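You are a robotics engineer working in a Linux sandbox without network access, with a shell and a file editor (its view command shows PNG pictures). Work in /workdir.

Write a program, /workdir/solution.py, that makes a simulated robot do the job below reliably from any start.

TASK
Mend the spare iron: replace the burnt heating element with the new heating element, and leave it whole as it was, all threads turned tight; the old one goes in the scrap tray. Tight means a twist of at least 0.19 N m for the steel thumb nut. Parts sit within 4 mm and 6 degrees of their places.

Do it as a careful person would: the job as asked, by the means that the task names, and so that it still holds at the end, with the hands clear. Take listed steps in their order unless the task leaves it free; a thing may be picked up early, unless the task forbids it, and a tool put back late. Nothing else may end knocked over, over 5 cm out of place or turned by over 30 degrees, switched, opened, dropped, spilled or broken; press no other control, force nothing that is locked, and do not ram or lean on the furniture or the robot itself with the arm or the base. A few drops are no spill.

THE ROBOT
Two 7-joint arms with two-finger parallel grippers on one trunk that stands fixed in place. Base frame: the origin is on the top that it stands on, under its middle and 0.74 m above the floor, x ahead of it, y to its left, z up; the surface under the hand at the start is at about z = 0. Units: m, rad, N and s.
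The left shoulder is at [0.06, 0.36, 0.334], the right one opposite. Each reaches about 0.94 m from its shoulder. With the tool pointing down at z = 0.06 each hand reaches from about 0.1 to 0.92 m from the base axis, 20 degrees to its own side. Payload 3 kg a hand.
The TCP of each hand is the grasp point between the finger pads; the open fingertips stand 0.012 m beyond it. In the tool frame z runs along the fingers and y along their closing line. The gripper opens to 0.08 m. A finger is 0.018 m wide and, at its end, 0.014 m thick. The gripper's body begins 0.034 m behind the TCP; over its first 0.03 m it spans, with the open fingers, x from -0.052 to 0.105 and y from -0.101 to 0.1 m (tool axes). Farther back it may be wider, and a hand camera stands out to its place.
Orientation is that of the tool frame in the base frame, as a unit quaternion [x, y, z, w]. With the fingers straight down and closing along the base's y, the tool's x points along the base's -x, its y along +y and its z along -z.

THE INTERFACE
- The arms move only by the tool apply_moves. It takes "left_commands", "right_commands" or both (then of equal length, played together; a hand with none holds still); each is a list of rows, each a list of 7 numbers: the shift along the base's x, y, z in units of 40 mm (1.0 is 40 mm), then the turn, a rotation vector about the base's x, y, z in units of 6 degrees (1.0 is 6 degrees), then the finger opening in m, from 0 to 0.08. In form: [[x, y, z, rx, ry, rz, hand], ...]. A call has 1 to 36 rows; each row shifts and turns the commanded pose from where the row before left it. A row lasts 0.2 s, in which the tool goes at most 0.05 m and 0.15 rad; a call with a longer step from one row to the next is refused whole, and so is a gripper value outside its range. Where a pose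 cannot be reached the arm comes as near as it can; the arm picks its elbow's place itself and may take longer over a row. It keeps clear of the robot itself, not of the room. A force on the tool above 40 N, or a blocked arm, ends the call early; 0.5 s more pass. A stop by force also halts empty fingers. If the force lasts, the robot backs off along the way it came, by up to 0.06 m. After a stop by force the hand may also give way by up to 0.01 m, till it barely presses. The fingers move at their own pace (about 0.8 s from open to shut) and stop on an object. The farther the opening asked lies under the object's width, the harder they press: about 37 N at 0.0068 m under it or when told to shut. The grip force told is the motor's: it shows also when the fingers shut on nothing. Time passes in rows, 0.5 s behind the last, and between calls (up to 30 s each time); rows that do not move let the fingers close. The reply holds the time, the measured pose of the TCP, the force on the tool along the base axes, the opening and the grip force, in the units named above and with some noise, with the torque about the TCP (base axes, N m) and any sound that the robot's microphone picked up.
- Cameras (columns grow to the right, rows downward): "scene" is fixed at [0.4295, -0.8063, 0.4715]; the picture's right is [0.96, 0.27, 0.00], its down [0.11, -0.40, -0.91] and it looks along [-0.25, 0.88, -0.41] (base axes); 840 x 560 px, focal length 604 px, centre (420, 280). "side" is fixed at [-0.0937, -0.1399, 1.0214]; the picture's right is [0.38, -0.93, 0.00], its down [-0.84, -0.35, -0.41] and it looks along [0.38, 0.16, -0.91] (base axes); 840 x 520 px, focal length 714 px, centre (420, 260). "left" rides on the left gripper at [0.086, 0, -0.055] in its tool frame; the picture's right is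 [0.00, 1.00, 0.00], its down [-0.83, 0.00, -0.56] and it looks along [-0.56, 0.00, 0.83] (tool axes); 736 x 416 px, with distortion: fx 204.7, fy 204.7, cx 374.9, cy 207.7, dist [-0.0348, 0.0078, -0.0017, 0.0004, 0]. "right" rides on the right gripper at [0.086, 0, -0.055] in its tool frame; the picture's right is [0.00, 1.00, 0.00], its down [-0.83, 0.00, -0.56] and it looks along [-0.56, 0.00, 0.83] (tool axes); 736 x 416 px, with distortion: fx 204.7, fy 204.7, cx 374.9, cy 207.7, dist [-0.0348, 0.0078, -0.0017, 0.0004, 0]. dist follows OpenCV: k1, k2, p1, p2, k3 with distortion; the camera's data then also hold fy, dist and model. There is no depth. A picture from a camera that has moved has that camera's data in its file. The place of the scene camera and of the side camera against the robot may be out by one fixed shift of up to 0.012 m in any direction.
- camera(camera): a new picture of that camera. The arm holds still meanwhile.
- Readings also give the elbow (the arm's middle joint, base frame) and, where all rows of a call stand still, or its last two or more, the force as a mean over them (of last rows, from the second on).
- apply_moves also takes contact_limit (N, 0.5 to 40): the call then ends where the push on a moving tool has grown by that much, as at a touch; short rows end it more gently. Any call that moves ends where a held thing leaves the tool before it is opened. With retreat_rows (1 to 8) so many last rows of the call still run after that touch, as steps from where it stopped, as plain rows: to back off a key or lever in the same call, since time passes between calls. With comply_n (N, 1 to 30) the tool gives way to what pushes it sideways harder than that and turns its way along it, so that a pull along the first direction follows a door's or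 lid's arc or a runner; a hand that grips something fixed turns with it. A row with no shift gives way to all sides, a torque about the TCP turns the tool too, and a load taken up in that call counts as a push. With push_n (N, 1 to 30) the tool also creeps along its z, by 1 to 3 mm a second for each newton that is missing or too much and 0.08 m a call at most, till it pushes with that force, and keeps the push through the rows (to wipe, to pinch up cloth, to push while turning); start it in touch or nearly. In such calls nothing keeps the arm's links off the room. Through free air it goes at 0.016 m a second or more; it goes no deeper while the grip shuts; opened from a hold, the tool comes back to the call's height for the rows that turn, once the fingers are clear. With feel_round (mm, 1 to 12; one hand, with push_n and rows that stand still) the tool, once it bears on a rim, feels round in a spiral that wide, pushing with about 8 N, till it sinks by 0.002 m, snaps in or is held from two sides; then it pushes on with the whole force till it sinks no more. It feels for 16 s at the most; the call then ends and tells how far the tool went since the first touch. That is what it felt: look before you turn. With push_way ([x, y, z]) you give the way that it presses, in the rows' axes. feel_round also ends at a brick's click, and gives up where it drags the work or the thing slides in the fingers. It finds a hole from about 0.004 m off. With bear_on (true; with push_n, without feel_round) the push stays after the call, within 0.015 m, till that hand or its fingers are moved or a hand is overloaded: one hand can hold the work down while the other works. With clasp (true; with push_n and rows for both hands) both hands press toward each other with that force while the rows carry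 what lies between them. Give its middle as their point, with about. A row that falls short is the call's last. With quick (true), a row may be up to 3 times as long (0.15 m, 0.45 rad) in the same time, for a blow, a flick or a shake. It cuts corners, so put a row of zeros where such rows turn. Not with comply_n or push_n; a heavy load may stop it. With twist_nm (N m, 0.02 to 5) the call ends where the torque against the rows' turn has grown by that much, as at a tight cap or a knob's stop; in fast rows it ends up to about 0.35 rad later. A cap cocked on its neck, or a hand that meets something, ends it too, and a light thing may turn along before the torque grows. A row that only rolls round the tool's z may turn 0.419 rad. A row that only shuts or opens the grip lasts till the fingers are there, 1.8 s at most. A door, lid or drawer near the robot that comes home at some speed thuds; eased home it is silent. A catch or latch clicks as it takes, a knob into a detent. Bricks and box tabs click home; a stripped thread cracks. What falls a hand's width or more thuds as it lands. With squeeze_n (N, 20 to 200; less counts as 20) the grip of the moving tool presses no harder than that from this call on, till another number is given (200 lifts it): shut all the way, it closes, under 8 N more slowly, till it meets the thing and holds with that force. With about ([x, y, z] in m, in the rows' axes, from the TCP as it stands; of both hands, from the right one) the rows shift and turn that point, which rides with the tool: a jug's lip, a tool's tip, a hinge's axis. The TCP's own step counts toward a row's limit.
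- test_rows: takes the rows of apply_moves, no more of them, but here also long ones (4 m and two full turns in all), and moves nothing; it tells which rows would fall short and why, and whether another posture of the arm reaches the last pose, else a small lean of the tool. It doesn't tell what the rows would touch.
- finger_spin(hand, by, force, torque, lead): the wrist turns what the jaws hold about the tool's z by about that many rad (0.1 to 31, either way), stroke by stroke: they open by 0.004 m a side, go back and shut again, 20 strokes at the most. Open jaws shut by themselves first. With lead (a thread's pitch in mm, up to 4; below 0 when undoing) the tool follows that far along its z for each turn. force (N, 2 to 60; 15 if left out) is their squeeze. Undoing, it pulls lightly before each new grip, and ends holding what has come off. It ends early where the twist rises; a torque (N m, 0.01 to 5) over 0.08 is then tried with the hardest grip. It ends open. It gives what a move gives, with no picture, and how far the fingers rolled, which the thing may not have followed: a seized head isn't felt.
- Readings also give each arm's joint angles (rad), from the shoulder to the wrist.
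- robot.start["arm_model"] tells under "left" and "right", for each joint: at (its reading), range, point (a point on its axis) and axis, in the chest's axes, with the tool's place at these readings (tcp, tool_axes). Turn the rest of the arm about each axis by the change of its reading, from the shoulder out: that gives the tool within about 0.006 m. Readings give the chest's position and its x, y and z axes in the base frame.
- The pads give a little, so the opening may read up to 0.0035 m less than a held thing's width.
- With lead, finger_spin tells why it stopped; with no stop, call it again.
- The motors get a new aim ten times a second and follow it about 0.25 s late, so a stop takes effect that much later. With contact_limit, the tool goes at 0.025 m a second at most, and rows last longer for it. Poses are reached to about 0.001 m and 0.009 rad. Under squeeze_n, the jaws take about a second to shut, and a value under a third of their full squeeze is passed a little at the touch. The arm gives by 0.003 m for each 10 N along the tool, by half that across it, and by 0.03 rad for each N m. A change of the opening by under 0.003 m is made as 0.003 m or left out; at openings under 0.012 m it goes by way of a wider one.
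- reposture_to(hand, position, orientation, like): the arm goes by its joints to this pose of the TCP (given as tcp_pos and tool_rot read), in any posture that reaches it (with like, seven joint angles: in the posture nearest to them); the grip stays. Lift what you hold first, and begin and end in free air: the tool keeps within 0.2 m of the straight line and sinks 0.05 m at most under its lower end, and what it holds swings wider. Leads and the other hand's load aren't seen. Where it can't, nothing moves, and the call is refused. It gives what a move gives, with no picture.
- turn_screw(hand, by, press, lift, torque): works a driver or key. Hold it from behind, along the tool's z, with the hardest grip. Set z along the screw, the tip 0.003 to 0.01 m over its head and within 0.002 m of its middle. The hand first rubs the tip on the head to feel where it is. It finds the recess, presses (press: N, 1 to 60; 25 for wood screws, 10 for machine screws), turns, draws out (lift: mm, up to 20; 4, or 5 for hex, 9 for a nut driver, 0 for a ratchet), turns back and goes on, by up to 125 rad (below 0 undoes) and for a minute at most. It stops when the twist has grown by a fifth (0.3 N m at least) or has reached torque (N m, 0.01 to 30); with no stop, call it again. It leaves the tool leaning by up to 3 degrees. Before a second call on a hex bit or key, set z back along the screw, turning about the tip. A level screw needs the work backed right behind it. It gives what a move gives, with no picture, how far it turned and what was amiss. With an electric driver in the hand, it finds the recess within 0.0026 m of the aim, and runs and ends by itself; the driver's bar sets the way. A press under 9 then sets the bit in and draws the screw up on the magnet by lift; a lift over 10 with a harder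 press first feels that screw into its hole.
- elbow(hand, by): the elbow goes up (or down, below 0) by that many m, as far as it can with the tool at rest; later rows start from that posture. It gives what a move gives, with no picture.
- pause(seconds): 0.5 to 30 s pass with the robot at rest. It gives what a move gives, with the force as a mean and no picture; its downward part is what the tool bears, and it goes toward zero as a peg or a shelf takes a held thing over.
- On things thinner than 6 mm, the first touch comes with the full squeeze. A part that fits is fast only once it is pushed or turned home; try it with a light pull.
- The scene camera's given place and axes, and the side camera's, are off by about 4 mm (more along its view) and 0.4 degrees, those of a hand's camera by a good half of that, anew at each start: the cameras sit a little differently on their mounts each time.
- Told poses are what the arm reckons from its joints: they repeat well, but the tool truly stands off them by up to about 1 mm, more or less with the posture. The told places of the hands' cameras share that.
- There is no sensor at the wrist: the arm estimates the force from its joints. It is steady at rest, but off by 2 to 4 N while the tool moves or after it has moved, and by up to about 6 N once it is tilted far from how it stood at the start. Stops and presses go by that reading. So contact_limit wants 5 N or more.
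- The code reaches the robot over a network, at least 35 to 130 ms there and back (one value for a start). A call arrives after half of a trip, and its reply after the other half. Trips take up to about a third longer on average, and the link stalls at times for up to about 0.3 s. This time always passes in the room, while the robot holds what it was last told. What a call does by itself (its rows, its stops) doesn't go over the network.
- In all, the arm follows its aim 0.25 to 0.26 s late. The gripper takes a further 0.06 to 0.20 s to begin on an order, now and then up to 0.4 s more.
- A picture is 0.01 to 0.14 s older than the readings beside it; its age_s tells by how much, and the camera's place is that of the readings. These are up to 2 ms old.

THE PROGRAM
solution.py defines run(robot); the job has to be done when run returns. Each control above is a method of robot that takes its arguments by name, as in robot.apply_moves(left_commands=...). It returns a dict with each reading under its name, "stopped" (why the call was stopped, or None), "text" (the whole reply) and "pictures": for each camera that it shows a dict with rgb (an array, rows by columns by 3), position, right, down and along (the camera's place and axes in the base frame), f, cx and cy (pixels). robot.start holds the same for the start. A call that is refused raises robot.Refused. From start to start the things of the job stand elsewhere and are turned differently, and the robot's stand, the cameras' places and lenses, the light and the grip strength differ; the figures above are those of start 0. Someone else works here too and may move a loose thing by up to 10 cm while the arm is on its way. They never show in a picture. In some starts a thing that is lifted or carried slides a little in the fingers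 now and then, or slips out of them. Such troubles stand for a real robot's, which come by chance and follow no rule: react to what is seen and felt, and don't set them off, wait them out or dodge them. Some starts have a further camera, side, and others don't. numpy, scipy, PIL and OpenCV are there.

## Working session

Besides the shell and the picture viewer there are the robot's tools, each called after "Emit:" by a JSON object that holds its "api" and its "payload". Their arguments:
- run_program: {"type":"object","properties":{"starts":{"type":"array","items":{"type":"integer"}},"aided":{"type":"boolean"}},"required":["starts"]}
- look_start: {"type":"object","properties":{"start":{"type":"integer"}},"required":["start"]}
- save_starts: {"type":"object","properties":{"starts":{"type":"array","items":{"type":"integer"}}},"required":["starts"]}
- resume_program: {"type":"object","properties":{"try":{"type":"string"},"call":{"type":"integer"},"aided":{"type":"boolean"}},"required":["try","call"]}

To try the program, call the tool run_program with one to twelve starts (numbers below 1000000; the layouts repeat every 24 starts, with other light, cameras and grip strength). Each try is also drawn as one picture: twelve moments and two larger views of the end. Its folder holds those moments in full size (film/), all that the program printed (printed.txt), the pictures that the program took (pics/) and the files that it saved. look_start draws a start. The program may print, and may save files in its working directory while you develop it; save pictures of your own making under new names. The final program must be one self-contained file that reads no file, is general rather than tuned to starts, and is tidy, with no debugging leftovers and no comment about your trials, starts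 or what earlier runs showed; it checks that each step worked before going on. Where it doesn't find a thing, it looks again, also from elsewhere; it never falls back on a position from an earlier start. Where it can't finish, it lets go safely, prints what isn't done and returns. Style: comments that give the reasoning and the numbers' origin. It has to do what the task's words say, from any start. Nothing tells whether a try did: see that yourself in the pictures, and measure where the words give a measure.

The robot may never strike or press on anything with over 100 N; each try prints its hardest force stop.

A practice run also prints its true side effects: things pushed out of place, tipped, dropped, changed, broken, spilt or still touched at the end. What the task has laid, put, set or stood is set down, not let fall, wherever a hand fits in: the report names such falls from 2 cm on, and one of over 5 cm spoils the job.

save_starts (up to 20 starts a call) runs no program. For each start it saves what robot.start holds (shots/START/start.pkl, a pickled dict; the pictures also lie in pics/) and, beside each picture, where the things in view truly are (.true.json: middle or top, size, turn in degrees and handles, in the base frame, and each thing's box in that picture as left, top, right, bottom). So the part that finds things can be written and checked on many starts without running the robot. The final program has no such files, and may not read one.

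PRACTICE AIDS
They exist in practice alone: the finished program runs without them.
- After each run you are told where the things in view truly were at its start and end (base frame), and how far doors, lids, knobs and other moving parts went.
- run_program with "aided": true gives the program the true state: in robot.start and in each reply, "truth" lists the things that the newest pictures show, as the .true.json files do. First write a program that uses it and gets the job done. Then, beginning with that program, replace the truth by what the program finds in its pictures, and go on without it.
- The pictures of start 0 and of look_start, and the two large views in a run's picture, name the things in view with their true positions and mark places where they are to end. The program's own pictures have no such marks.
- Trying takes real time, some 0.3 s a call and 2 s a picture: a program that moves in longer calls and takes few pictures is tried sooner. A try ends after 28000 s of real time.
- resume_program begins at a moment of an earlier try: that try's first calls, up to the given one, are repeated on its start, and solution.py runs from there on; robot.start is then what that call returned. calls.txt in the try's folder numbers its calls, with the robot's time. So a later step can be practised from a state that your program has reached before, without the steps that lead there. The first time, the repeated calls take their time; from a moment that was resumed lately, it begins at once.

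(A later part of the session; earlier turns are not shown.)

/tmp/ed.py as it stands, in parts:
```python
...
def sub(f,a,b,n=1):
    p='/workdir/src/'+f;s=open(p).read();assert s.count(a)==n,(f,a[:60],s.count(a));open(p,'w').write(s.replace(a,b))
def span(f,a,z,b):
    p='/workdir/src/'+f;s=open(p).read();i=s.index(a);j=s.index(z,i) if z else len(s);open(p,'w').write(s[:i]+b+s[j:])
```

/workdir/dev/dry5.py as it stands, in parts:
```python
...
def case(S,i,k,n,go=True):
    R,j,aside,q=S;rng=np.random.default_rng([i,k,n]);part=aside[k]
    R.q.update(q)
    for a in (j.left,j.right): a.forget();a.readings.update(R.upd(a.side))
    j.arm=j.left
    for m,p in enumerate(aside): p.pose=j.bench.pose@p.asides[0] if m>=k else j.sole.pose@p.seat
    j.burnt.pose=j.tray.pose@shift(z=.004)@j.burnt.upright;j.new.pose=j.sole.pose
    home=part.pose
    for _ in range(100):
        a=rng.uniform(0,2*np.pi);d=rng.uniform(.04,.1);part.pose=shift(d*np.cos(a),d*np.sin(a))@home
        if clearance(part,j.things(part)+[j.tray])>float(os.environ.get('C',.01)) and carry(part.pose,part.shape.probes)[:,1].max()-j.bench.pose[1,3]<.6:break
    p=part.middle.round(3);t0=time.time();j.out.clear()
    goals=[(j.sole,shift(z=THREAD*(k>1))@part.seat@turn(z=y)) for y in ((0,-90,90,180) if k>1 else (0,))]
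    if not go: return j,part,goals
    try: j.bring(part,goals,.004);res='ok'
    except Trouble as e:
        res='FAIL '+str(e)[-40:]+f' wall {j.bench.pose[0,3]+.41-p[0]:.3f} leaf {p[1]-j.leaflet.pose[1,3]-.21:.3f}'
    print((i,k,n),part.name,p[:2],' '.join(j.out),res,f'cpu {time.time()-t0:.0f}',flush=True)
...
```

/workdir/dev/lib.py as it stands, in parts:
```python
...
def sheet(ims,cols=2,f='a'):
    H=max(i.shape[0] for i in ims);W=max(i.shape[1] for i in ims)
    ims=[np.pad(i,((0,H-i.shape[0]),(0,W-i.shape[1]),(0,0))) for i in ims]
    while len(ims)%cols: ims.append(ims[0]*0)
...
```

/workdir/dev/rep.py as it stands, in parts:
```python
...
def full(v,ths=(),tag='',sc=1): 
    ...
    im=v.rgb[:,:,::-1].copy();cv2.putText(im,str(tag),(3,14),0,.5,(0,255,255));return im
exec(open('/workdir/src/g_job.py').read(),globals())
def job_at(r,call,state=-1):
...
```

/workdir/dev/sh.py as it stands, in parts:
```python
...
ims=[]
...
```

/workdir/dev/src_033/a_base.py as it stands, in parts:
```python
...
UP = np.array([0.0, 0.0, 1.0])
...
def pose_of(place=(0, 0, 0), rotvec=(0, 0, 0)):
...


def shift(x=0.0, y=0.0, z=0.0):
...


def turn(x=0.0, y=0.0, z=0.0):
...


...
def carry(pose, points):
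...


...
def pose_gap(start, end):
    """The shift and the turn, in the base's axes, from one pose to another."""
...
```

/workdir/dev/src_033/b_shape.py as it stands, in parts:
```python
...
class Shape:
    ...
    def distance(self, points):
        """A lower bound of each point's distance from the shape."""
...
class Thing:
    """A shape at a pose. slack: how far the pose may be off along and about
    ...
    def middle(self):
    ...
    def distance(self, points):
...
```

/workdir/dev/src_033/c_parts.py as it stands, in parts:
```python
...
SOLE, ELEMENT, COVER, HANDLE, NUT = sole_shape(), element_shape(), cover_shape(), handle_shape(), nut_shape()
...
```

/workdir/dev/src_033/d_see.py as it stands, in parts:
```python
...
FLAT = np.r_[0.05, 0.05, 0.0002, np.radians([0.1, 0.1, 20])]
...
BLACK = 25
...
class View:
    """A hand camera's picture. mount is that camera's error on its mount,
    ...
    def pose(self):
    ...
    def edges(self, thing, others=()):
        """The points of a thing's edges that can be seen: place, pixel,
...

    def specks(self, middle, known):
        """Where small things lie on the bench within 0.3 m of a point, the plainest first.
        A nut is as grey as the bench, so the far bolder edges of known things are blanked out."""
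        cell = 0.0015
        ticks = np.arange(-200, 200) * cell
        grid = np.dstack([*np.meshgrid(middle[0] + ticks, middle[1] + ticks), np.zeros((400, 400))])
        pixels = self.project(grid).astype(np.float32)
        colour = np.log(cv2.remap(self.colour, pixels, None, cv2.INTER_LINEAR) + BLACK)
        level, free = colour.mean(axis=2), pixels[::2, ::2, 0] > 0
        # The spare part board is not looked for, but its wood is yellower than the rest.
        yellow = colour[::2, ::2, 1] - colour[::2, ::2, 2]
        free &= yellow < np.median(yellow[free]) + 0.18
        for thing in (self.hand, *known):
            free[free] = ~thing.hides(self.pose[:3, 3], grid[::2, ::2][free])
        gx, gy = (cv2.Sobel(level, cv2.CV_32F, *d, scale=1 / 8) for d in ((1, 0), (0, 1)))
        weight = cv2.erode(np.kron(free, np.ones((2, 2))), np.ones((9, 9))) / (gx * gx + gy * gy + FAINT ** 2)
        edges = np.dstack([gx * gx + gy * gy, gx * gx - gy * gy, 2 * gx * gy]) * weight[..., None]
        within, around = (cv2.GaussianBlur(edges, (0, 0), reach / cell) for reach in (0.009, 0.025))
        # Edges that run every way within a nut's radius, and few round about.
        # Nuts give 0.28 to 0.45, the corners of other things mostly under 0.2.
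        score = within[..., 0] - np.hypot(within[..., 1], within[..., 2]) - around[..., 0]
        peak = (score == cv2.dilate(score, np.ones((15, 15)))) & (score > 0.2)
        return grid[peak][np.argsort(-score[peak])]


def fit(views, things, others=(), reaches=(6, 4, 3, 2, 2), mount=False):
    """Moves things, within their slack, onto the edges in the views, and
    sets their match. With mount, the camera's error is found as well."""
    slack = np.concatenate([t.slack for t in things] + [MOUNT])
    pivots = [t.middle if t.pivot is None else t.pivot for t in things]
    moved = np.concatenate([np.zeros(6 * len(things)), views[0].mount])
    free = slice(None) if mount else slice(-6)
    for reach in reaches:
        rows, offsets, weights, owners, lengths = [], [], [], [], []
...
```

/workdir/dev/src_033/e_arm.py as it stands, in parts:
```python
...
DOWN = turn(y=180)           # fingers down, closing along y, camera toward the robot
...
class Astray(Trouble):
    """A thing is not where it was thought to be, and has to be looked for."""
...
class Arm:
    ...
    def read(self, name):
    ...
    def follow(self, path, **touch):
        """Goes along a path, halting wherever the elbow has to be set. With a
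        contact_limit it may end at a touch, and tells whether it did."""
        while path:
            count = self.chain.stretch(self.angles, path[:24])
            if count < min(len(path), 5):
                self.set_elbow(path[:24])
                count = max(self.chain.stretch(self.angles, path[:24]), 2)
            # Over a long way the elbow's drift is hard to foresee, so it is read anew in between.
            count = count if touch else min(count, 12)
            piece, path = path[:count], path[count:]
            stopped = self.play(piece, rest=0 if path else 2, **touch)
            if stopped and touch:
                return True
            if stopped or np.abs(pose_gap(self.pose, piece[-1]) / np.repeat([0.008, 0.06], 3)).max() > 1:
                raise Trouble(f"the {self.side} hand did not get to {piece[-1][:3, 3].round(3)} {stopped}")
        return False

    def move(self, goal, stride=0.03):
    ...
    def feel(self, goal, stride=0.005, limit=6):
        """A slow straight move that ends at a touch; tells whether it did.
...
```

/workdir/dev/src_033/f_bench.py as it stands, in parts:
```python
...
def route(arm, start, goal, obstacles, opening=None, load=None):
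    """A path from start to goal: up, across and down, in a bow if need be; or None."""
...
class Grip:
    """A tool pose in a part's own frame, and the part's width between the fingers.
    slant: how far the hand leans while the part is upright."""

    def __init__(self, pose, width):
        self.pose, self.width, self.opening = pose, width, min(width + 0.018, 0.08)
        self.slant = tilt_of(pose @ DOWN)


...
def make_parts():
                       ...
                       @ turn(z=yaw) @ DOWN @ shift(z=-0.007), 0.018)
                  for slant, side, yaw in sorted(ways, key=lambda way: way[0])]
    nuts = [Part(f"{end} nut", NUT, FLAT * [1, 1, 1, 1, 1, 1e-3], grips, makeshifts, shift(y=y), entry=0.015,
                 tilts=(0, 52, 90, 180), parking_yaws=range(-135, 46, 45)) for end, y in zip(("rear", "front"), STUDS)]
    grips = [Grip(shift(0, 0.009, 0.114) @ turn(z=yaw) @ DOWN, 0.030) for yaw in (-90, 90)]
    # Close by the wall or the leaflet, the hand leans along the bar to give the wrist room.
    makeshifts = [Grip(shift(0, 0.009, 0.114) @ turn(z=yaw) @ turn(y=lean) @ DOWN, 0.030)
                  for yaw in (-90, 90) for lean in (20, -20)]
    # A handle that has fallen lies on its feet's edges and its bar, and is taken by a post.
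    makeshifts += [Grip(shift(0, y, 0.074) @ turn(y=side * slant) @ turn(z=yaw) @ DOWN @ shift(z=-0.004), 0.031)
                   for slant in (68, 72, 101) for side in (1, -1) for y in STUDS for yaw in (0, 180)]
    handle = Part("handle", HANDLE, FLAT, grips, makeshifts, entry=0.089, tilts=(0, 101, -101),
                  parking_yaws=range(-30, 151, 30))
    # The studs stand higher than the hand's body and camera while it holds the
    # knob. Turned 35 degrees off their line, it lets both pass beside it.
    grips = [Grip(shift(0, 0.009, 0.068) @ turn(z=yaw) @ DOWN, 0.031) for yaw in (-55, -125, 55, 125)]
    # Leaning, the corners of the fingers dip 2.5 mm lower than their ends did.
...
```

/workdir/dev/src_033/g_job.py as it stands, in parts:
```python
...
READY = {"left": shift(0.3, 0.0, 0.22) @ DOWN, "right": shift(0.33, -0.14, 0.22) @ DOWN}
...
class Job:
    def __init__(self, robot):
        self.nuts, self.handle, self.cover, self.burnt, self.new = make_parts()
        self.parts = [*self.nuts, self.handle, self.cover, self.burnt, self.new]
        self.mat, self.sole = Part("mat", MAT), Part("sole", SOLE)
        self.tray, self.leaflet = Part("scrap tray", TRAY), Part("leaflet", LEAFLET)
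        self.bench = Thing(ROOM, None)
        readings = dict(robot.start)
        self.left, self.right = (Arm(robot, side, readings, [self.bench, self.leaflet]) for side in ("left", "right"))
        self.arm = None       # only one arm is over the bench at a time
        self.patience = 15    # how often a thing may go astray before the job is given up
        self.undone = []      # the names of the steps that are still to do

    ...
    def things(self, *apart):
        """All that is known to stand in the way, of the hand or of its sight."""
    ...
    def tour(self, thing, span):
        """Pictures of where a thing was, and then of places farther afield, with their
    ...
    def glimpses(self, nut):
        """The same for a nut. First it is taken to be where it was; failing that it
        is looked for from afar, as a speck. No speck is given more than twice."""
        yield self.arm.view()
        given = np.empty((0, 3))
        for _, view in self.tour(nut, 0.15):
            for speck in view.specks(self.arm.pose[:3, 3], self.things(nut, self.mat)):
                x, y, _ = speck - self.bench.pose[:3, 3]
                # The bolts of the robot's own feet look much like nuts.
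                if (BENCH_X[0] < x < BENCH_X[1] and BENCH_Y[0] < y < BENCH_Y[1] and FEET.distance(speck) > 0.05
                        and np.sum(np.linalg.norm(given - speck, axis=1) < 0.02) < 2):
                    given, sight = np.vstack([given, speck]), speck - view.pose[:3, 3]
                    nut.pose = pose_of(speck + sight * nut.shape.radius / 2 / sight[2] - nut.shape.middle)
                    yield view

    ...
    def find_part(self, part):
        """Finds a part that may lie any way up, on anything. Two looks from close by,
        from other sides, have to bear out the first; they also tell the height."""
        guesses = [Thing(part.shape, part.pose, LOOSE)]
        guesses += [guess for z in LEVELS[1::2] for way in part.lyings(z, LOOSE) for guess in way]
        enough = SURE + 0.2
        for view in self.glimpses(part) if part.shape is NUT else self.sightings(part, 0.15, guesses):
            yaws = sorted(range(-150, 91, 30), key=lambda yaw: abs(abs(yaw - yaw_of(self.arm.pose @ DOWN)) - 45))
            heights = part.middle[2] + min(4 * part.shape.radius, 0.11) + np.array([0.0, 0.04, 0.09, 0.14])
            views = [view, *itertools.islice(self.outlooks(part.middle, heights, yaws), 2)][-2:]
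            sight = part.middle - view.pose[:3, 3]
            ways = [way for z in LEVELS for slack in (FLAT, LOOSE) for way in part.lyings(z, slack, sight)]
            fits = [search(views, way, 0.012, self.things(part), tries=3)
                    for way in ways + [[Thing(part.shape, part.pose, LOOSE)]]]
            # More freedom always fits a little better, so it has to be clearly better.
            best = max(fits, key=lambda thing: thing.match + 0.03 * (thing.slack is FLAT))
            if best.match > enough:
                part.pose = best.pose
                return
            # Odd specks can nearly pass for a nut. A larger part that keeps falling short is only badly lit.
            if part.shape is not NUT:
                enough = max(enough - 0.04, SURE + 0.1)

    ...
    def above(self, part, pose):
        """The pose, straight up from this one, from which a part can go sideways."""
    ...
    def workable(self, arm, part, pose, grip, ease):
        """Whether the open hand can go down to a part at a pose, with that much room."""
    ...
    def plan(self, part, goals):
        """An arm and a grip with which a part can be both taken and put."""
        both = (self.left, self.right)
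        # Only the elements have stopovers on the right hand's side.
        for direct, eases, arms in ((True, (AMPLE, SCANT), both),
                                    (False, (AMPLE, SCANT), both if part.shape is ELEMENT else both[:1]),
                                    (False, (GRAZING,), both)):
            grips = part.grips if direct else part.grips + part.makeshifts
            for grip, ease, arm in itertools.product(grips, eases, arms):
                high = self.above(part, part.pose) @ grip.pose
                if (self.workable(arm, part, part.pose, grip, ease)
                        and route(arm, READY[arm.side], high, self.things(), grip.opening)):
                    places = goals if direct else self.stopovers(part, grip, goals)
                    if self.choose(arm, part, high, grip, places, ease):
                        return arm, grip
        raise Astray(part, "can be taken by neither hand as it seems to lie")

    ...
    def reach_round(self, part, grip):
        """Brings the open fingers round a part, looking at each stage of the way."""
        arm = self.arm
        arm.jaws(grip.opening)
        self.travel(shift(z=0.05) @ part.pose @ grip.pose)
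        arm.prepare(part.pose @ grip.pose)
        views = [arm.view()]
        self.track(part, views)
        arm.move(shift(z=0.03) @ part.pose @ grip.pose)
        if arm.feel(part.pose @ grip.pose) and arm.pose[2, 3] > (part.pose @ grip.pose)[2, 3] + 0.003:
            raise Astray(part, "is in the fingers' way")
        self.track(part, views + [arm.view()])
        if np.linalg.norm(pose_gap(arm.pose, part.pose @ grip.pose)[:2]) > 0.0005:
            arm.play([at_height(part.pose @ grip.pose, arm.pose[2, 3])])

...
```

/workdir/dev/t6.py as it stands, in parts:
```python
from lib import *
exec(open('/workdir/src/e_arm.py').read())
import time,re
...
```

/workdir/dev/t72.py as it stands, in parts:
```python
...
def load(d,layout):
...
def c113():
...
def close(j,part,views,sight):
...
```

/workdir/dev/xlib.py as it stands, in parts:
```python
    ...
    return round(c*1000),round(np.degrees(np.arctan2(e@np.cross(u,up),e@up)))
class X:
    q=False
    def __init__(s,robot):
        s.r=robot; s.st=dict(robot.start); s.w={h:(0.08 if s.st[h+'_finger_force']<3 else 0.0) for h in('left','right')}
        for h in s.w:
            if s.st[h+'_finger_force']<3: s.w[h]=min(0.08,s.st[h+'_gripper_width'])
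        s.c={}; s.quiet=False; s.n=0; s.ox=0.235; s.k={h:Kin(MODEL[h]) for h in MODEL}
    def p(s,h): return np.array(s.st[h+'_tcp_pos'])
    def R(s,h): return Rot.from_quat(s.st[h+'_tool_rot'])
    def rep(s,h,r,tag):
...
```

```bash
cd /workdir/dev; cat > /tmp/e.py <<'E'
from ed import *
sub('d_see',"np.zeros((400, 400))])","np.full((400, 400), middle[2])])")
E
cat ed.py; PYTHONPATH=. python3 /tmp/e.py; grep -n "np.full((400" ../src/d_see.py
cat > t73.py <<'E'
from t72 import *
j,V=c113();n=j.nuts[1];n.pose=shift(1,1,0);true=np.array([.331,-.039,.061])
s=open('/workdir/src/d_see.py').read();s=s[s.index('    def specks'):s.index('def fit(')].replace('score > 0.2','score > 0.05').replace('return grid[peak][np.argsort(-score[peak])]','return grid[peak][np.argsort(-score[peak])],-np.sort(-score[peak]),colour,weight')
exec('class X:\n'+s);View.sp=X.specks
ims=[]
for k in (40,41,42,44,45,47,48,49,50,52,53,54,58,60,66,68,70,76,78,80,84):
    v=V(k);p,sc,col,w=v.sp(carry(j.cover.pose,0.053*UP),j.things(n))
    out=[]
    for a,b in zip(p,sc):
        if j.cover.distance(a)<.008:
            out.append(('*' if np.linalg.norm((a-true)[:2])<.015 else '')+f'{b:.2f}{((a-j.cover.pose[:3,3])[:2]*1000).round().astype(int).tolist()}')
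    t=Thing(NUT,pose_of(true-NUT.middle));print(k,'vis %.1f'%(v.edges(t,j.things(n))[4].sum()/(1+v.edges(t)[4].sum())),*out[:4])
    if k in (41,45,49,50): im=np.exp(col[110:290,140:260,::-1])-BLACK;im[w[110:290,140:260]==0]*=[1,.5,.5];ims.append(cv2.resize(im.clip(0,255).astype(np.uint8),None,fx=2.5,fy=2.5))
sheet(ims,4)
E
OMP_NUM_THREADS=1 python3 t73.py
```

```text
import re
def sub(f,a,b,n=1):
    p='/workdir/src/'+f;s=open(p).read();assert s.count(a)==n,(f,a[:60],s.count(a));open(p,'w').write(s.replace(a,b))
def span(f,a,z,b):
    p='/workdir/src/'+f;s=open(p).read();i=s.index(a);j=s.index(z,i) if z else len(s);open(p,'w').write(s[:i]+b+s[j:])
40 vis 0.6
41 vis 1.0
42 vis 0.8
44 vis 0.8
45 vis 1.0
47 vis 0.1
48 vis 1.0
49 vis 1.0
50 vis 1.0
52 vis 0.0
53 vis 1.0
54 vis 0.8
58 vis 1.0
60 vis 0.0
66 vis 0.0
68 vis 0.8
70 vis 1.0
76 vis 0.1
78 vis 0.0
80 vis 0.0
84 vis 1.0Traceback (most recent call last):
  File "/tmp/e.py", line 2, in <module>
    sub('d_see',"np.zeros((400, 400))])","np.full((400, 400), middle[2])])")
    ~~~^^^^^^^^^^^^^^^^^^^^^^^^^^^^^^^^^^^^^^^^^^^^^^^^^^^^^^^^^^^^^^^^^^^^^
  File "/tmp/ed.py", line 3, in sub
    p='/workdir/src/'+f;s=open(p).read();assert s.count(a)==n,(f,a[:60],s.count(a));open(p,'w').write(s.replace(a,b))
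                          ~~~~^^^
FileNotFoundError: [Errno 2] No such file or directory: '/workdir/src/d_see'
```

View /workdir/dev/a.jpg

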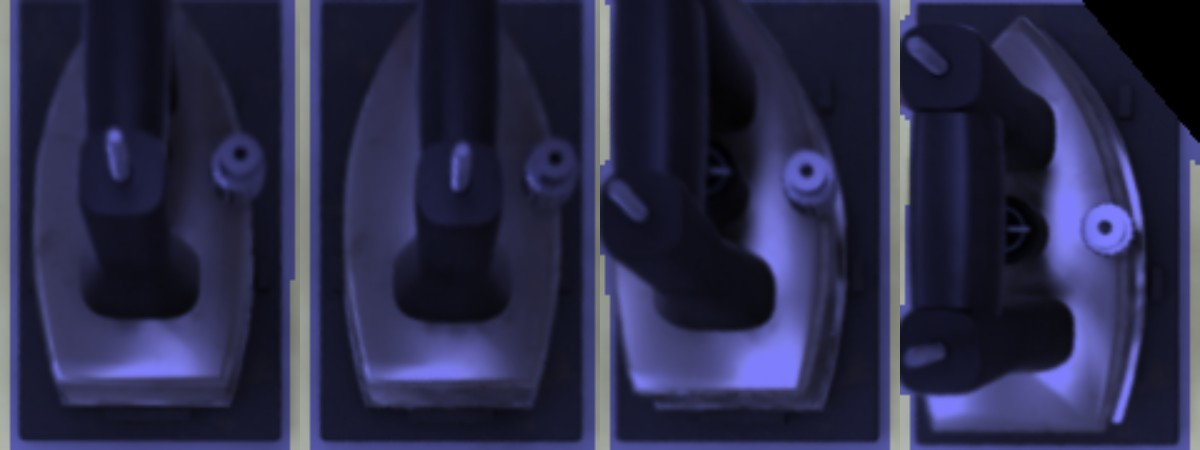

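```bash
cd /workdir/dev; sed -i "s/'d_see'/'d_see.py'/" /tmp/e.py; PYTHONPATH=. python3 /tmp/e.py; OMP_NUM_THREADS=1 python3 t73.py
```

```text
40 vis 0.6 0.17[-39, 93] 0.09[58, 0]
41 vis 1.0 *0.30[46, 6] 0.19[33, 106]
42 vis 0.8 *0.26[55, 7] 0.21[1, 100] 0.12[-38, 97]
44 vis 0.8 *0.29[54, 10] 0.23[1, 100] 0.16[-39, 99]
45 vis 1.0 *0.37[45, 7] 0.15[33, 108] 0.12[-36, 96]
47 vis 0.1 0.33[-41, 93] 0.21[-5, -89] 0.11[-11, 96] 0.08[-36, -11]
48 vis 1.0 *0.32[48, 18] 0.12[-44, 99]
49 vis 1.0 0.29[37, -3] 0.08[-39, 108]
50 vis 1.0 0.29[-42, 102] 0.16[28, 25] 0.09[3, -93]
52 vis 0.0
53 vis 1.0 *0.19[42, 9] 0.19[-38, 94] 0.12[10, 99]
54 vis 0.8 0.11[-44, 103] 0.11[-6, 96] 0.07[34, 94]
58 vis 1.0 *0.33[48, 4] 0.14[19, 91]
60 vis 0.0
66 vis 0.0 0.23[-9, 102] 0.11[34, 108]
68 vis 0.8 0.10[1, 100] 0.07[-44, 102]
70 vis 1.0 0.09[-38, 105] 0.07[37, 103]
76 vis 0.1 0.23[-11, 97] 0.11[40, 105]
78 vis 0.0 0.18[-36, 90] 0.11[-12, 97]
80 vis 0.0 0.20[-41, 94] 0.17[-5, -92]
84 vis 1.0 *0.37[51, 6] 0.22[0, -83] 0.10[52, 84]
```

```bash
cd /workdir/dev; python3 - <<'E'
import glob,json,numpy as np
fs=[f for f in sorted(glob.glob('data/033_119/pics/*.json'),key=lambda f:int(f.split('/')[-1].split('_')[0])) if '/000_' not in f]
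cs=[l.split()[:2] for l in open('../runs/033_start119/calls.txt') if 'camera' in l]
print(len(fs))
for k,f in enumerate(fs,1):
    if 18<k<150 and k%1==0: print(k,*(np.array(json.load(open(f))['position'])*100).round().astype(int),end='|')
E
```

```text
259
19 24 3 20|20 23 -11 20|21 24 3 20|22 23 -11 24|23 34 5 12|24 34 5 11|25 20 -14 25|26 20 -14 20|27 20 -14 20|28 32 -6 20|29 22 -9 20|30 36 -10 20|31 24 -6 20|32 37 -14 20|33 26 -6 20|34 37 -15 20|35 27 -6 20|36 37 -16 20|37 27 -5 24|38 39 47 12|39 39 47 11|40 29 -1 22|41 28 -1 17|42 28 -1 28|43 48 45 17|44 48 45 17|45 24 -2 17|46 24 -2 12|47 24 -2 27|48 57 30 16|49 57 30 15|50 25 -1 18|51 25 -1 13|52 25 -1 27|53 32 27 16|54 32 27 16|55 29 -1 24|56 20 -10 25|57 20 -10 24|58 28 -19 24|59 37 -10 25|60 33 -26 17|61 33 -26 12|62 33 -26 17|63 30 -28 16|64 30 -28 16|65 28 -31 19|66 30 -43 19|67 30 -28 17|68 31 -28 12|69 31 -28 17|70 31 -28 16|71 31 -28 16|72 31 -28 18|73 27 -40 18|74 31 -28 17|75 31 -28 12|76 31 -28 17|77 25 -1 27|78 25 -1 27|79 25 -1 15|80 25 -1 17|81 28 -2 25|82 20 -10 25|83 57 29 16|84 57 30 11|85 57 29 16|86 24 -2 27|87 23 -2 27|88 24 -2 22|89 24 -2 20|90 23 -2 13|91 23 -2 16|92 28 -2 25|93 20 -10 25|94 48 45 17|95 48 45 27|96 44 31 21|97 32 34 21|98 40 37 30|99 38 33 20|100 35 44 20|101 43 48 17|102 43 49 12|103 43 49 17|104 28 0 28|105 28 0 28|106 28 0 27|107 28 -1 24|108 28 0 18|109 28 0 22|110 28 -1 25|111 20 -10 25|112 39 47 12|113 39 47 7|114 39 47 12|115 20 -14 23|116 20 -14 23|117 20 -14 22|118 20 -14 24|119 20 -14 25|120 20 -14 20|121 36 -11 20|122 25 -6 20|123 37 -15 20|124 26 -6 20|125 37 -16 20|126 28 -6 20|127 36 -17 20|128 28 -6 20|129 36 -18 20|130 29 -6 20|131 32 -6 20|132 28 -6 20|133 33 -7 24|134 28 -2 25|135 20 -10 25|136 34 5 12|137 34 5 7|138 34 5 12|139 34 5 27|140 35 9 28|141 38 -2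 28|142 38 -2 28|143 32 12 12|144 41 3 12|145 36 22 8|146 36 21 15|147 45 19 12|148 33 16 12|149 36 21 8|
```

View /workdir/runs/033_start119/film.png

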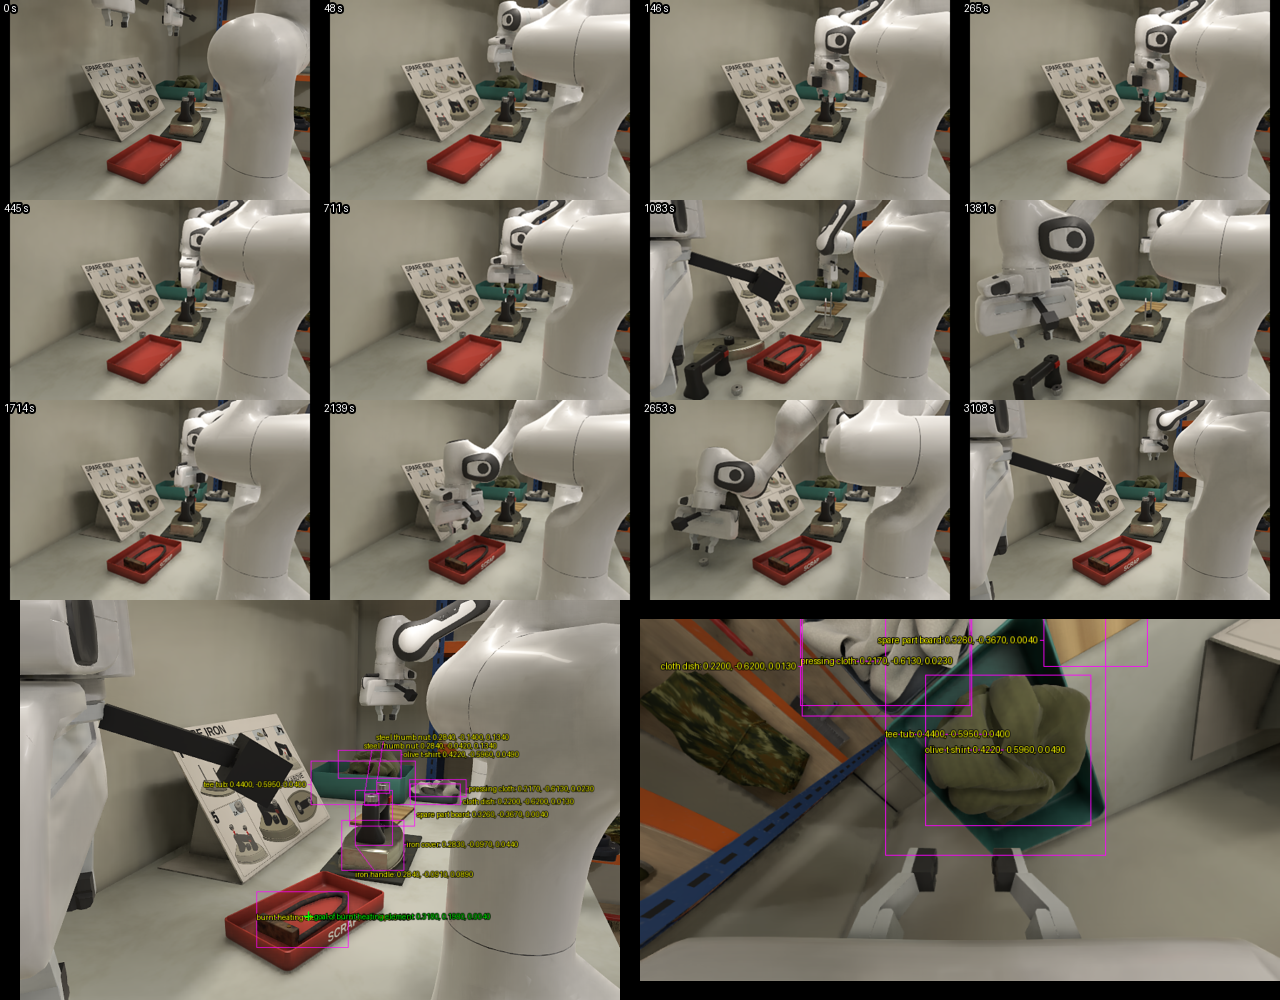

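```bash
cd /workdir/dev; python3 - <<'E'
import glob,json,numpy as np
fs=[f for f in sorted(glob.glob('data/033_119/pics/*.json'),key=lambda f:int(f.split('/')[-1].split('_')[0])) if '/000_' not in f]
for k,f in enumerate(fs,1):
    if 138<k<235: j=json.load(open(f));print(k,*(np.array(j['position'])*100).round().astype(int),end='|')
E
python3 sh.py data/033_119 '[139,143,145,149,153,157,161,165,169]' 3 0.68
```

```text
139 34 5 27|140 35 9 28|141 38 -2 28|142 38 -2 28|143 32 12 12|144 41 3 12|145 36 22 8|146 36 21 15|147 45 19 12|148 33 16 12|149 36 21 8|150 36 22 16|151 45 19 12|152 33 16 12|153 36 22 8|154 37 22 15|155 45 19 12|156 33 16 12|157 37 22 8|158 37 21 16|159 45 19 12|160 33 16 12|161 36 22 8|162 37 22 15|163 45 19 12|164 33 16 12|165 36 21 8|166 36 22 15|167 45 19 12|168 33 16 12|169 36 21 8|170 36 22 15|171 45 19 12|172 33 16 12|173 36 21 8|174 36 21 16|175 45 19 12|176 33 16 12|177 36 21 8|178 36 21 15|179 45 19 12|180 33 16 12|181 36 21 8|182 36 21 14|183 45 19 12|184 33 16 12|185 36 21 8|186 36 21 13|187 45 19 12|188 33 16 12|189 41 7 16|190 41 7 11|191 41 7 16|192 56 20 16|193 56 20 15|194 52 17 12|195 48 20 12|196 57 25 17|197 57 25 12|198 57 25 17|199 56 35 8|200 56 35 7|201 60 32 13|202 48 29 13|203 55 15 10|204 55 15 5|205 55 15 10|206 52 21 15|207 52 21 15|208 47 25 13|209 56 16 13|210 49 18 11|211 49 19 6|212 49 18 11|213 56 21 16|214 56 21 15|215 52 17 12|216 48 20 12|217 56 19 15|218 56 19 10|219 56 19 15|220 56 36 15|221 56 36 14|222 60 38 12|223 49 35 12|224 56 39 12|225 56 39 7|226 56 39 12|227 20 -4 23|228 20 -4 23|229 20 -4 22|230 20 -4 24|231 20 -4 25|232 20 -4 20|233 29 4 20|234 20 -7 20|
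```

View /workdir/dev/a.jpg

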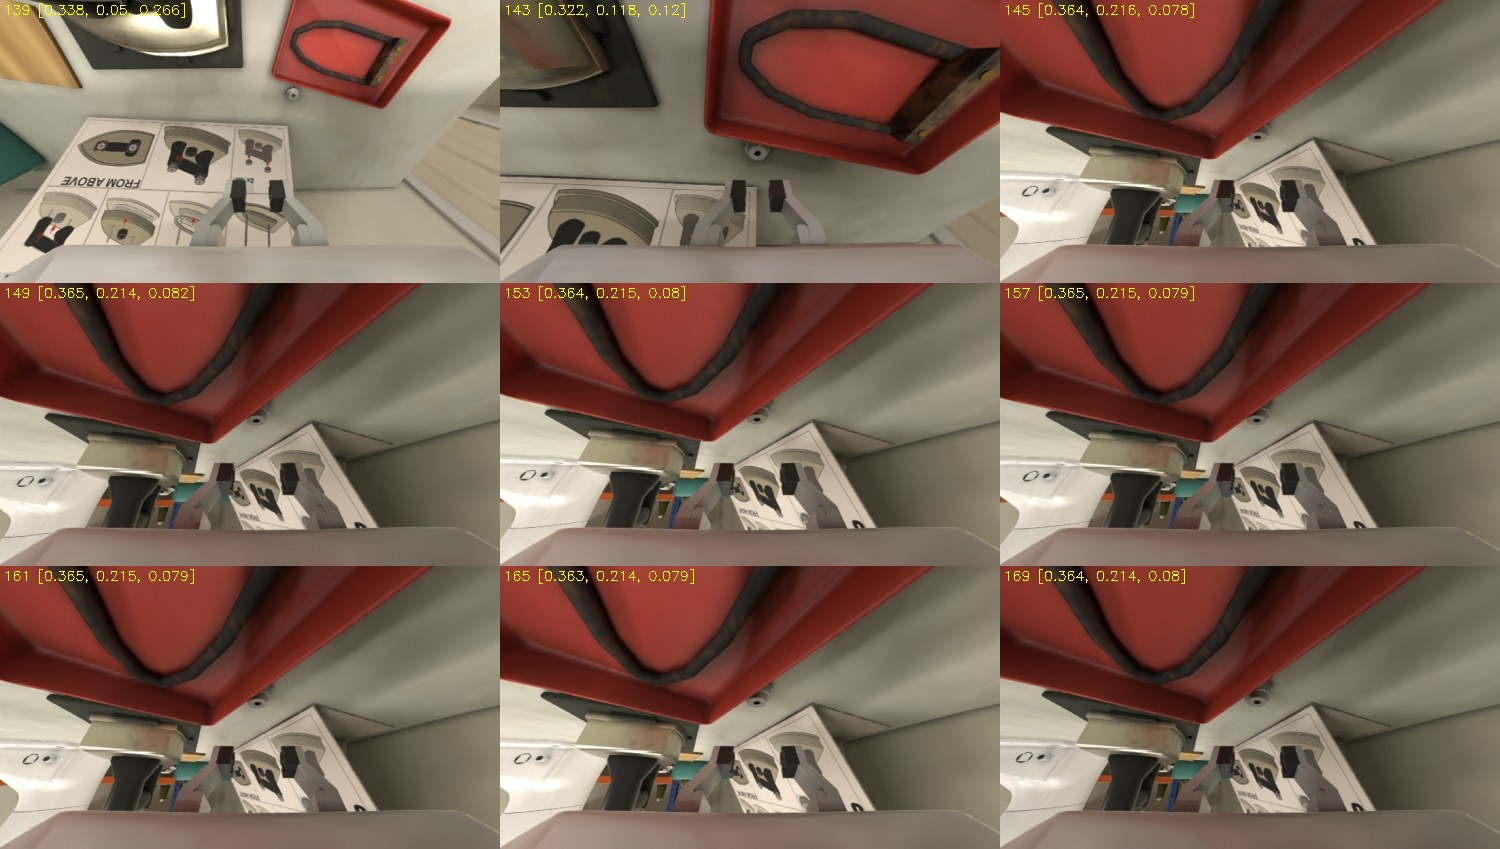

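```bash
cd /workdir/dev; cat > /tmp/e.py <<'E'
from ed import *
sub('d_see.py','''"""Where small things lie on the bench within 0.3 m of a point, the plainest first.''','''"""Where small things lie within 0.3 m of a point and at its height, the plainest first.''')
sub('d_see.py','''        # The spare part board is not looked for''','''        if not free.any():
            return np.empty((0, 3))
        # The spare part board is not looked for''')
span('g_job.py','''        given = np.empty((0, 3))
''','''                x, y, _ = speck''','''        given = np.empty((0, 3))
        for _, view in self.tour(nut, 0.15):
            # It lies on the bench, or else on top of the cover.
            low, high = (view.specks(point, self.things(nut, self.mat))
                         for point in (self.arm.pose[:3, 3] * [1, 1, 0], carry(self.cover.pose, 0.053 * UP)))
            for speck in [*low, *(speck for speck in high if self.cover.distance(speck) < 0.008)]:
''')
span('g_job.py','''            # More freedom always fits''','''            if best.match > enough''','''            # A fit that has sunk into another thing shows so few edges that they match by chance.
            for thing in fits:
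                thing.match *= thing.seen > 0.5 * sum(view.edges(thing)[4].sum() for view in views)
            # More freedom always fits a little better, so it has to be clearly better.
            best = max(fits, key=lambda thing: thing.match + 0.03 * (thing.slack is FLAT))
''')
sub('g_job.py','''        self.undone = []      #''','''        self.balked = []      # the tool poses on the way down to which the hand has met something
        self.undone = []      #''')
span('g_job.py','''            for grip, ease, arm in itertools.product(grips, eases, arms):''','''                        and route(arm, READY''','''            # Among makeshifts that slant alike, those with the most room come first.
            kinds = itertools.groupby(grips, lambda grip: grip if grip in part.grips else round(grip.slant))
            for ease, grip, arm in (way for _, kind in kinds for way in itertools.product(eases, kind, arms)):
                high = self.above(part, part.pose) @ grip.pose
                # Where the hand has met something, only a proper grip gets a second try.
                balks = sum(close(part.pose @ grip.pose, pose, 0.006, 0.2) for pose in self.balked)
                if (balks <= direct and self.workable(arm, part, part.pose, grip, ease)
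''')
span('g_job.py','''        arm.move(shift(z=0.03) @ part.pose @ grip.pose)''','''            raise Astray(part, "is in the fingers' way")''','''        low = part.pose @ grip.pose
        if (arm.feel(shift(z=0.03) @ low) or arm.feel(low)) and arm.pose[2, 3] > low[2, 3] + 0.003:
            self.balked.append(low)
''')
sub('e_arm.py','''np.abs(pose_gap(self.pose, piece[-1]) / np.repeat([0.008, 0.06], 3)).max() > 1:''','''not close(self.pose, piece[-1], 0.008, 0.06):''')
sub('f_bench.py','''    slant: how far the hand leans while the part is upright."""

    def __init__(self, pose, width):
        self.pose, self.width, self.opening = pose, width, min(width + 0.018, 0.08)''','''    play: how much wider they open; slant: how far the hand leans while the part is upright."""

    def __init__(self, pose, width, play=0.018):
        self.pose, self.width, self.opening = pose, width, min(width + play, 0.08)''')
sub('f_bench.py','''    # A handle that has fallen''','''    # With the bar along the wall, it leans across the bar, open so wide that the lower finger gets past.
    makeshifts += [Grip(shift(0, 0.009, 0.112) @ turn(y=side * lean) @ turn(z=yaw) @ DOWN, 0.027, play)
                   for lean, play in ((15, 0.024), (30, 0.038), (42, 0.053)) for side in (1, -1) for yaw in (-90, 90)]
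    # A handle that has fallen''')
E
PYTHONPATH=. python3 /tmp/e.py; sed -n 20,92p ../src/a_base.py; cat res.py; cat x5.py
```

```text
import numpy as np
from scipy.spatial import ConvexHull
from scipy.spatial.transform import Rotation

UP = np.array([0.0, 0.0, 1.0])


class Trouble(Exception):
    """A step did not work; the text says what was seen or felt."""


# ---------------------------------------------------------------------------
# Poses are 4 x 4 matrices. Lengths are in metres; angles that are written
# out are in degrees.
# ---------------------------------------------------------------------------

def pose_of(place=(0, 0, 0), rotvec=(0, 0, 0)):
    pose = np.eye(4)
    pose[:3, :3] = cv2.Rodrigues(np.asarray(rotvec, float))[0]
    pose[:3, 3] = place
    return pose


def shift(x=0.0, y=0.0, z=0.0):
    return pose_of((x, y, z))


def turn(x=0.0, y=0.0, z=0.0):
    return pose_of(rotvec=np.radians([x, y, z]))


def inverse(pose):
    return np.linalg.inv(pose)


def carry(pose, points):
    return np.asarray(points, float) @ pose[:3, :3].T + pose[:3, 3]


def rotvec_of(matrix):
    return Rotation.from_matrix(matrix[:3, :3]).as_rotvec()


def yaw_of(pose):
    return np.degrees(np.arctan2(pose[1, 0], pose[0, 0]))


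def tilt_of(pose):
    return np.degrees(np.arccos(np.clip(pose[2, 2], -1, 1)))


def nudged(pose, step, about):
    """The pose shifted by step[:3] and turned by step[3:] about a point."""
    return pose_of(about + step[:3], step[3:]) @ pose_of(-about) @ pose


def pose_gap(start, end):
    """The shift and the turn, in the base's axes, from one pose to another."""
    return np.r_[end[:3, 3] - start[:3, 3], rotvec_of(end[:3, :3] @ start[:3, :3].T)]


def at_height(pose, z):
    return shift(z=z - pose[2, 3]) @ pose


def unit(vectors):
    return vectors / np.maximum(np.linalg.norm(vectors, axis=-1, keepdims=True), 1e-12)


def dot(a, b):
    return np.sum(a * b, axis=-1)


# python3 dev/res.py RUN CALL extra.py : dev build that restores the job's state as last saved before CALL, then runs go(job) of extra.py
import sys,pickle,subprocess
run,call,extra=sys.argv[1],int(sys.argv[2]),sys.argv[3]
start,log,states=pickle.load(open(f'/workdir/runs/{run}/log.pkl','rb'))
s=[x for x in states if x[2]['call']<=call][-1][2]
st={k:v for k,v in start.items() if k not in('pictures','truth','text')}
for _,_,r in log[:call]: st.update({k:v for k,v in r.items() if k not in('pictures','truth','text')})
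src=f'''
BASE_START = {st!r}
BASE_STATE = {s!r}
_init = Job.__init__


def _resumed(self, robot):
    robot.start = {{**BASE_START, **robot.start}}
    _init(self, robot)
    for t, p in zip((self.bench, self.mat, self.sole, self.tray, self.leaflet, *self.parts), BASE_STATE['poses']):
        t.pose = None if p is None else np.array(p)
    for a, m in zip((self.left, self.right), BASE_STATE['mounts']):
        a.mount[:], a.calibrated, a.opening = m
    for part, asides in zip(self.parts, BASE_STATE.get('asides', ())):
        if len(asides) == 1:
            part.asides = [np.array(p) for p in asides]
    self.arm = self.left


Job.__init__ = _resumed
''' + open(extra).read() + '\nJob.mend = go\n'
open('/tmp/extra.py','w').write(src)
subprocess.run(['sh','/workdir/dev/build.sh','dev','/tmp/extra.py'])


# ---- practice only: let nuts go in mid-air, to try finding and standing up fallen ones
DROPS = {4: ['rear nut'] * 4 + ['front nut'] * 3,
         8: ['rear nut'] * 3 + ['front nut'] * 3 + ['handle'],
         10: ['rear nut'] * 3 + ['front nut'] * 3 + ['handle'],
         12: ['rear nut'] * 4 + ['front nut'] * 3}
SIGNS = {4: [0.4626, 0.1467, 0.3244], 8: [0.4107, -0.001, 0.2985], 10: [0.4095, 0.0338, 0.3283], 12: [0.3984, 0.0996, 0.405]}
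LIGHT = {4: (99.7, 204.7), 8: (137.7, 204.7), 10: (113.6, 204.7), 12: (105.0, 204.7)}
_put, _mend, _bring = Job.put, Job.mend, Job.bring


def mend(j):
    i = [k for k, v in SIGNS.items() if np.abs(np.subtract(v, j.start['left_tcp_pos'])).max() < 0.002 and abs(j.start['pictures']['left']['rgb'].mean() - LIGHT[k][0]) < 0.3 and abs(j.start['pictures']['left']['f'] - LIGHT[k][1]) < 0.02]
    j.drops = list(DROPS[i[0]]) if i else None
    j.rng = np.random.default_rng(200 + i[0] if i else 0)
    if i:
        j.patience = 30
    say(f"drops {j.drops}")
    _mend(j)


def put(j, goals):
    arm = j.arm
    if j.drops and j.drops[0] == arm.part.name and arm.grip in arm.part.grips:
        j.drops.pop(0)
        j.weigh()
        spots = j.free_spots(arm.part)
        for _ in range(30):
            p = (j.bench.pose @ spots[j.rng.integers(16)])[:3, 3]
            lean = j.rng.uniform(25, 50) * j.rng.choice([-1, 1])
            yaw = j.rng.uniform(-120, 30)
            z = j.rng.uniform(0.04, 0.08) if arm.part.shape is NUT else 0.15
            path = j.way_to(shift(p[0], p[1], z) @ turn(z=yaw) @ (turn(x=lean * 0.8) if arm.part.shape is HANDLE else turn(y=lean)) @ DOWN)
            if path:
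                break
        arm.follow(path)
        part = arm.forget()
        arm.jaws(0.06)
        say(f"DROPPED {part.name} lean {lean:.0f} from {np.round(part.middle, 3)}")
        raise Astray(part, "is not in the fingers")
    return _put(j, goals)


def bring(j, part, goals, near):
    try:
        _bring(j, part, goals, near)
    except Astray:
        raise
    if j.drops and part.name == j.drops[0]:
        j.drops = [d for d in j.drops if d != part.name]


Job.put, Job.mend, Job.bring = put, mend, bring
```

```bash
cd /workdir/dev; cat > /tmp/e.py <<'E'
from ed import *
sub('a_base.py','''def at_height(pose, z):''','''def agree(first, second, length, angle):
    """Whether two poses differ by no more than that along and about each axis; the angle is in rad."""
    return np.all(np.abs(pose_gap(first, second)) <= np.repeat([length, angle], 3))


def at_height(pose, z):''')
sub('g_job.py','sum(close(','sum(agree(');sub('e_arm.py','not close(','not agree(')
E
PYTHONPATH=. python3 /tmp/e.py
sed -i 's/d=rng.uniform(.04,.1);part.pose=shift(d\*np.cos(a),d\*np.sin(a))@home/d=rng.uniform(.06,.11);part.pose=home;part.pose=nudged(home,np.r_[d*np.cos(a),d*np.sin(a),0,0,0,rng.uniform(-.5,.5)],part.middle)/' dry5.py; grep -n nudged dry5.py; cat t58.py; for r in 028 029 030; do python3 t58.py $r; done 2>&1 | head -50
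(OMP_NUM_THREADS=1 timeout 560 python3 dry5.py 0 12 3 > /tmp/d5a.txt 2>&1 &  OMP_NUM_THREADS=1 timeout 560 python3 dry5.py 12 24 3 > /tmp/d5b.txt 2>&1; wait); cat /tmp/d5?.txt | wc -l; grep -h -v ' ok ' /tmp/d5?.txt
```

```text
19:        a=rng.uniform(0,2*np.pi);d=rng.uniform(.06,.11);part.pose=home;part.pose=nudged(home,np.r_[d*np.cos(a),d*np.sin(a),0,0,0,rng.uniform(-.5,.5)],part.middle)
import pickle,glob,numpy as np,sys
for d in sorted(glob.glob('/workdir/runs/02[4-9]_*/log.pkl')+glob.glob('/workdir/runs/03*/log.pkl')):
    if len(sys.argv)>1 and sys.argv[1] not in d: continue
    st,log,S=pickle.load(open(d,'rb'))
    last={};out=[];lastgrip=0
    for n,(name,k,c) in enumerate(log):
        T=c.get('t',T) if n else 0
        if max(c.get('left_finger_force',0),c.get('right_finger_force',0))>5 or name=='finger_spin':
            h='left' if c.get('left_finger_force',0)>=c.get('right_finger_force',0) else 'right'
            tp=np.array(c[h+'_tcp_pos'])
            for nm in list(last):
                if nm!='scrap tray' and any(np.linalg.norm(tp-q)<.11 for q in last[nm][1]): del last[nm]
            continue
        if not c.get('pictures'):continue
        cur={}
        for t in c.get('truth',[]):
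            if 'centre' in t:cur.setdefault(t['name'],[]).append(np.array(t['centre']))
        for nm,ps in cur.items():
            if nm in last and len(ps)==len(last[nm][1]) and (nm!='steel thumb nut' or len(ps)==2):
                for p in ps:
                    q=min(last[nm][1],key=lambda q:np.linalg.norm(p-q))
                    if np.linalg.norm((p-q)[:2])>.02 and abs(p[2]-q[2])<.004:
                        s=[x for x in S if x[2]['call']<=n][-1:]
                        out.append(f"{nm} t{last[nm][2]:.0f}->{T:.0f} {q[:2].round(2).tolist()}+{(p-q)[:2].round(3).tolist()} {s and s[0][:2]}")
            last[nm]=(n,ps,T)
    if out:print(d.split('/')[3],out)
028_start10 ["steel thumb nut t748->755 [0.52, 0.37]+[-0.002, -0.125] ('bring', 'rear nut')", "steel thumb nut t1094->1101 [0.52, 0.23]+[-0.029, 0.133] ('bring', 'rear nut')", "steel thumb nut t1417->1438 [0.49, 0.36]+[0.031, -0.155] ('recover', 'front nut')", "steel thumb nut t1474->1489 [0.49, 0.36]+[-0.135, 0.024] ('recover', 'front nut')", "steel thumb nut t1610->1625 [0.49, 0.36]+[-0.13, 0.073] ('recover', 'front nut')", "steel thumb nut t1801->1805 [0.44, 0.32]+[0.074, -0.092] ('bring', 'front nut')", "iron handle t2029->2038 [0.44, 0.15]+[-0.058, 0.256] ('bring', 'handle')", "iron cover t2195->2205 [0.5, 0.23]+[0.023, -0.02] ('bring', 'cover')"]
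028_start12 ["steel thumb nut t814->822 [0.58, 0.38]+[-0.059, -0.1] ('bring', 'rear nut')"]
028_start13 ["steel thumb nut t1532->1542 [0.4, 0.36]+[0.063, 0.032] ('bring', 'rear nut')"]
028_start19 ["scrap tray t445->452 [0.27, 0.26]+[-0.001, 0.028] ('recover', 'rear nut')", "steel thumb nut t488->500 [0.32, 0.12]+[0.167, 0.249] ('bring', 'rear nut')"]
028_start5 ["steel thumb nut t719->732 [0.55, 0.37]+[0.143, -0.117] ('recover', 'front nut')"]
028_start8 ["steel thumb nut t1311->1316 [0.48, 0.28]+[-0.071, -0.014] ('recover', 'rear nut')"]
029_start10 ["steel thumb nut t659->668 [0.52, 0.22]+[-0.037, 0.142] ('bring', 'rear nut')", "steel thumb nut t1000->1018 [0.49, 0.36]+[-0.066, -0.099] ('recover', 'front nut')"]
029_start12 ["steel thumb nut t931->953 [0.31, 0.12]+[0.228, 0.176] ('recover', 'front nut')"]
029_start26 ["iron cover t1377->1386 [0.52, 0.27]+[0.058, 0.03] ('bring', 'cover')"]
029_start29 ["steel thumb nut t1548->1560 [0.38, 0.43]+[0.039, -0.09] ('bring', 'rear nut')"]
029_start36 ["iron handle t1138->1148 [0.54, 0.32]+[0.023, 0.079] ('bring', 'handle')"]
029_start8 ["steel thumb nut t1465->1481 [0.49, 0.36]+[0.009, -0.04] ('recover', 'front nut')", "steel thumb nut t1657->1671 [0.49, 0.36]+[-0.061, -0.15] ('recover', 'front nut')"]
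030_start106 ["iron cover t1221->1232 [0.49, 0.23]+[0.052, 0.041] ('bring', 'cover')"]
030_start111 ["steel thumb nut t1436->1449 [0.39, 0.44]+[0.078, -0.032] ('bring', 'front nut')"]
240
(3, 0, 0) cover [0.506 0.155]  FAIL taken by neither hand as it seems to lie wall 0.139 leaf 0.006 cpu 2
(4, 2, 1) front nut [0.594 0.519]  FAIL taken by neither hand as it seems to lie wall 0.051 leaf 0.300 cpu 1
(13, 0, 2) cover [0.572 0.239]  FAIL taken by neither hand as it seems to lie wall 0.073 leaf 0.079 cpu 1
```

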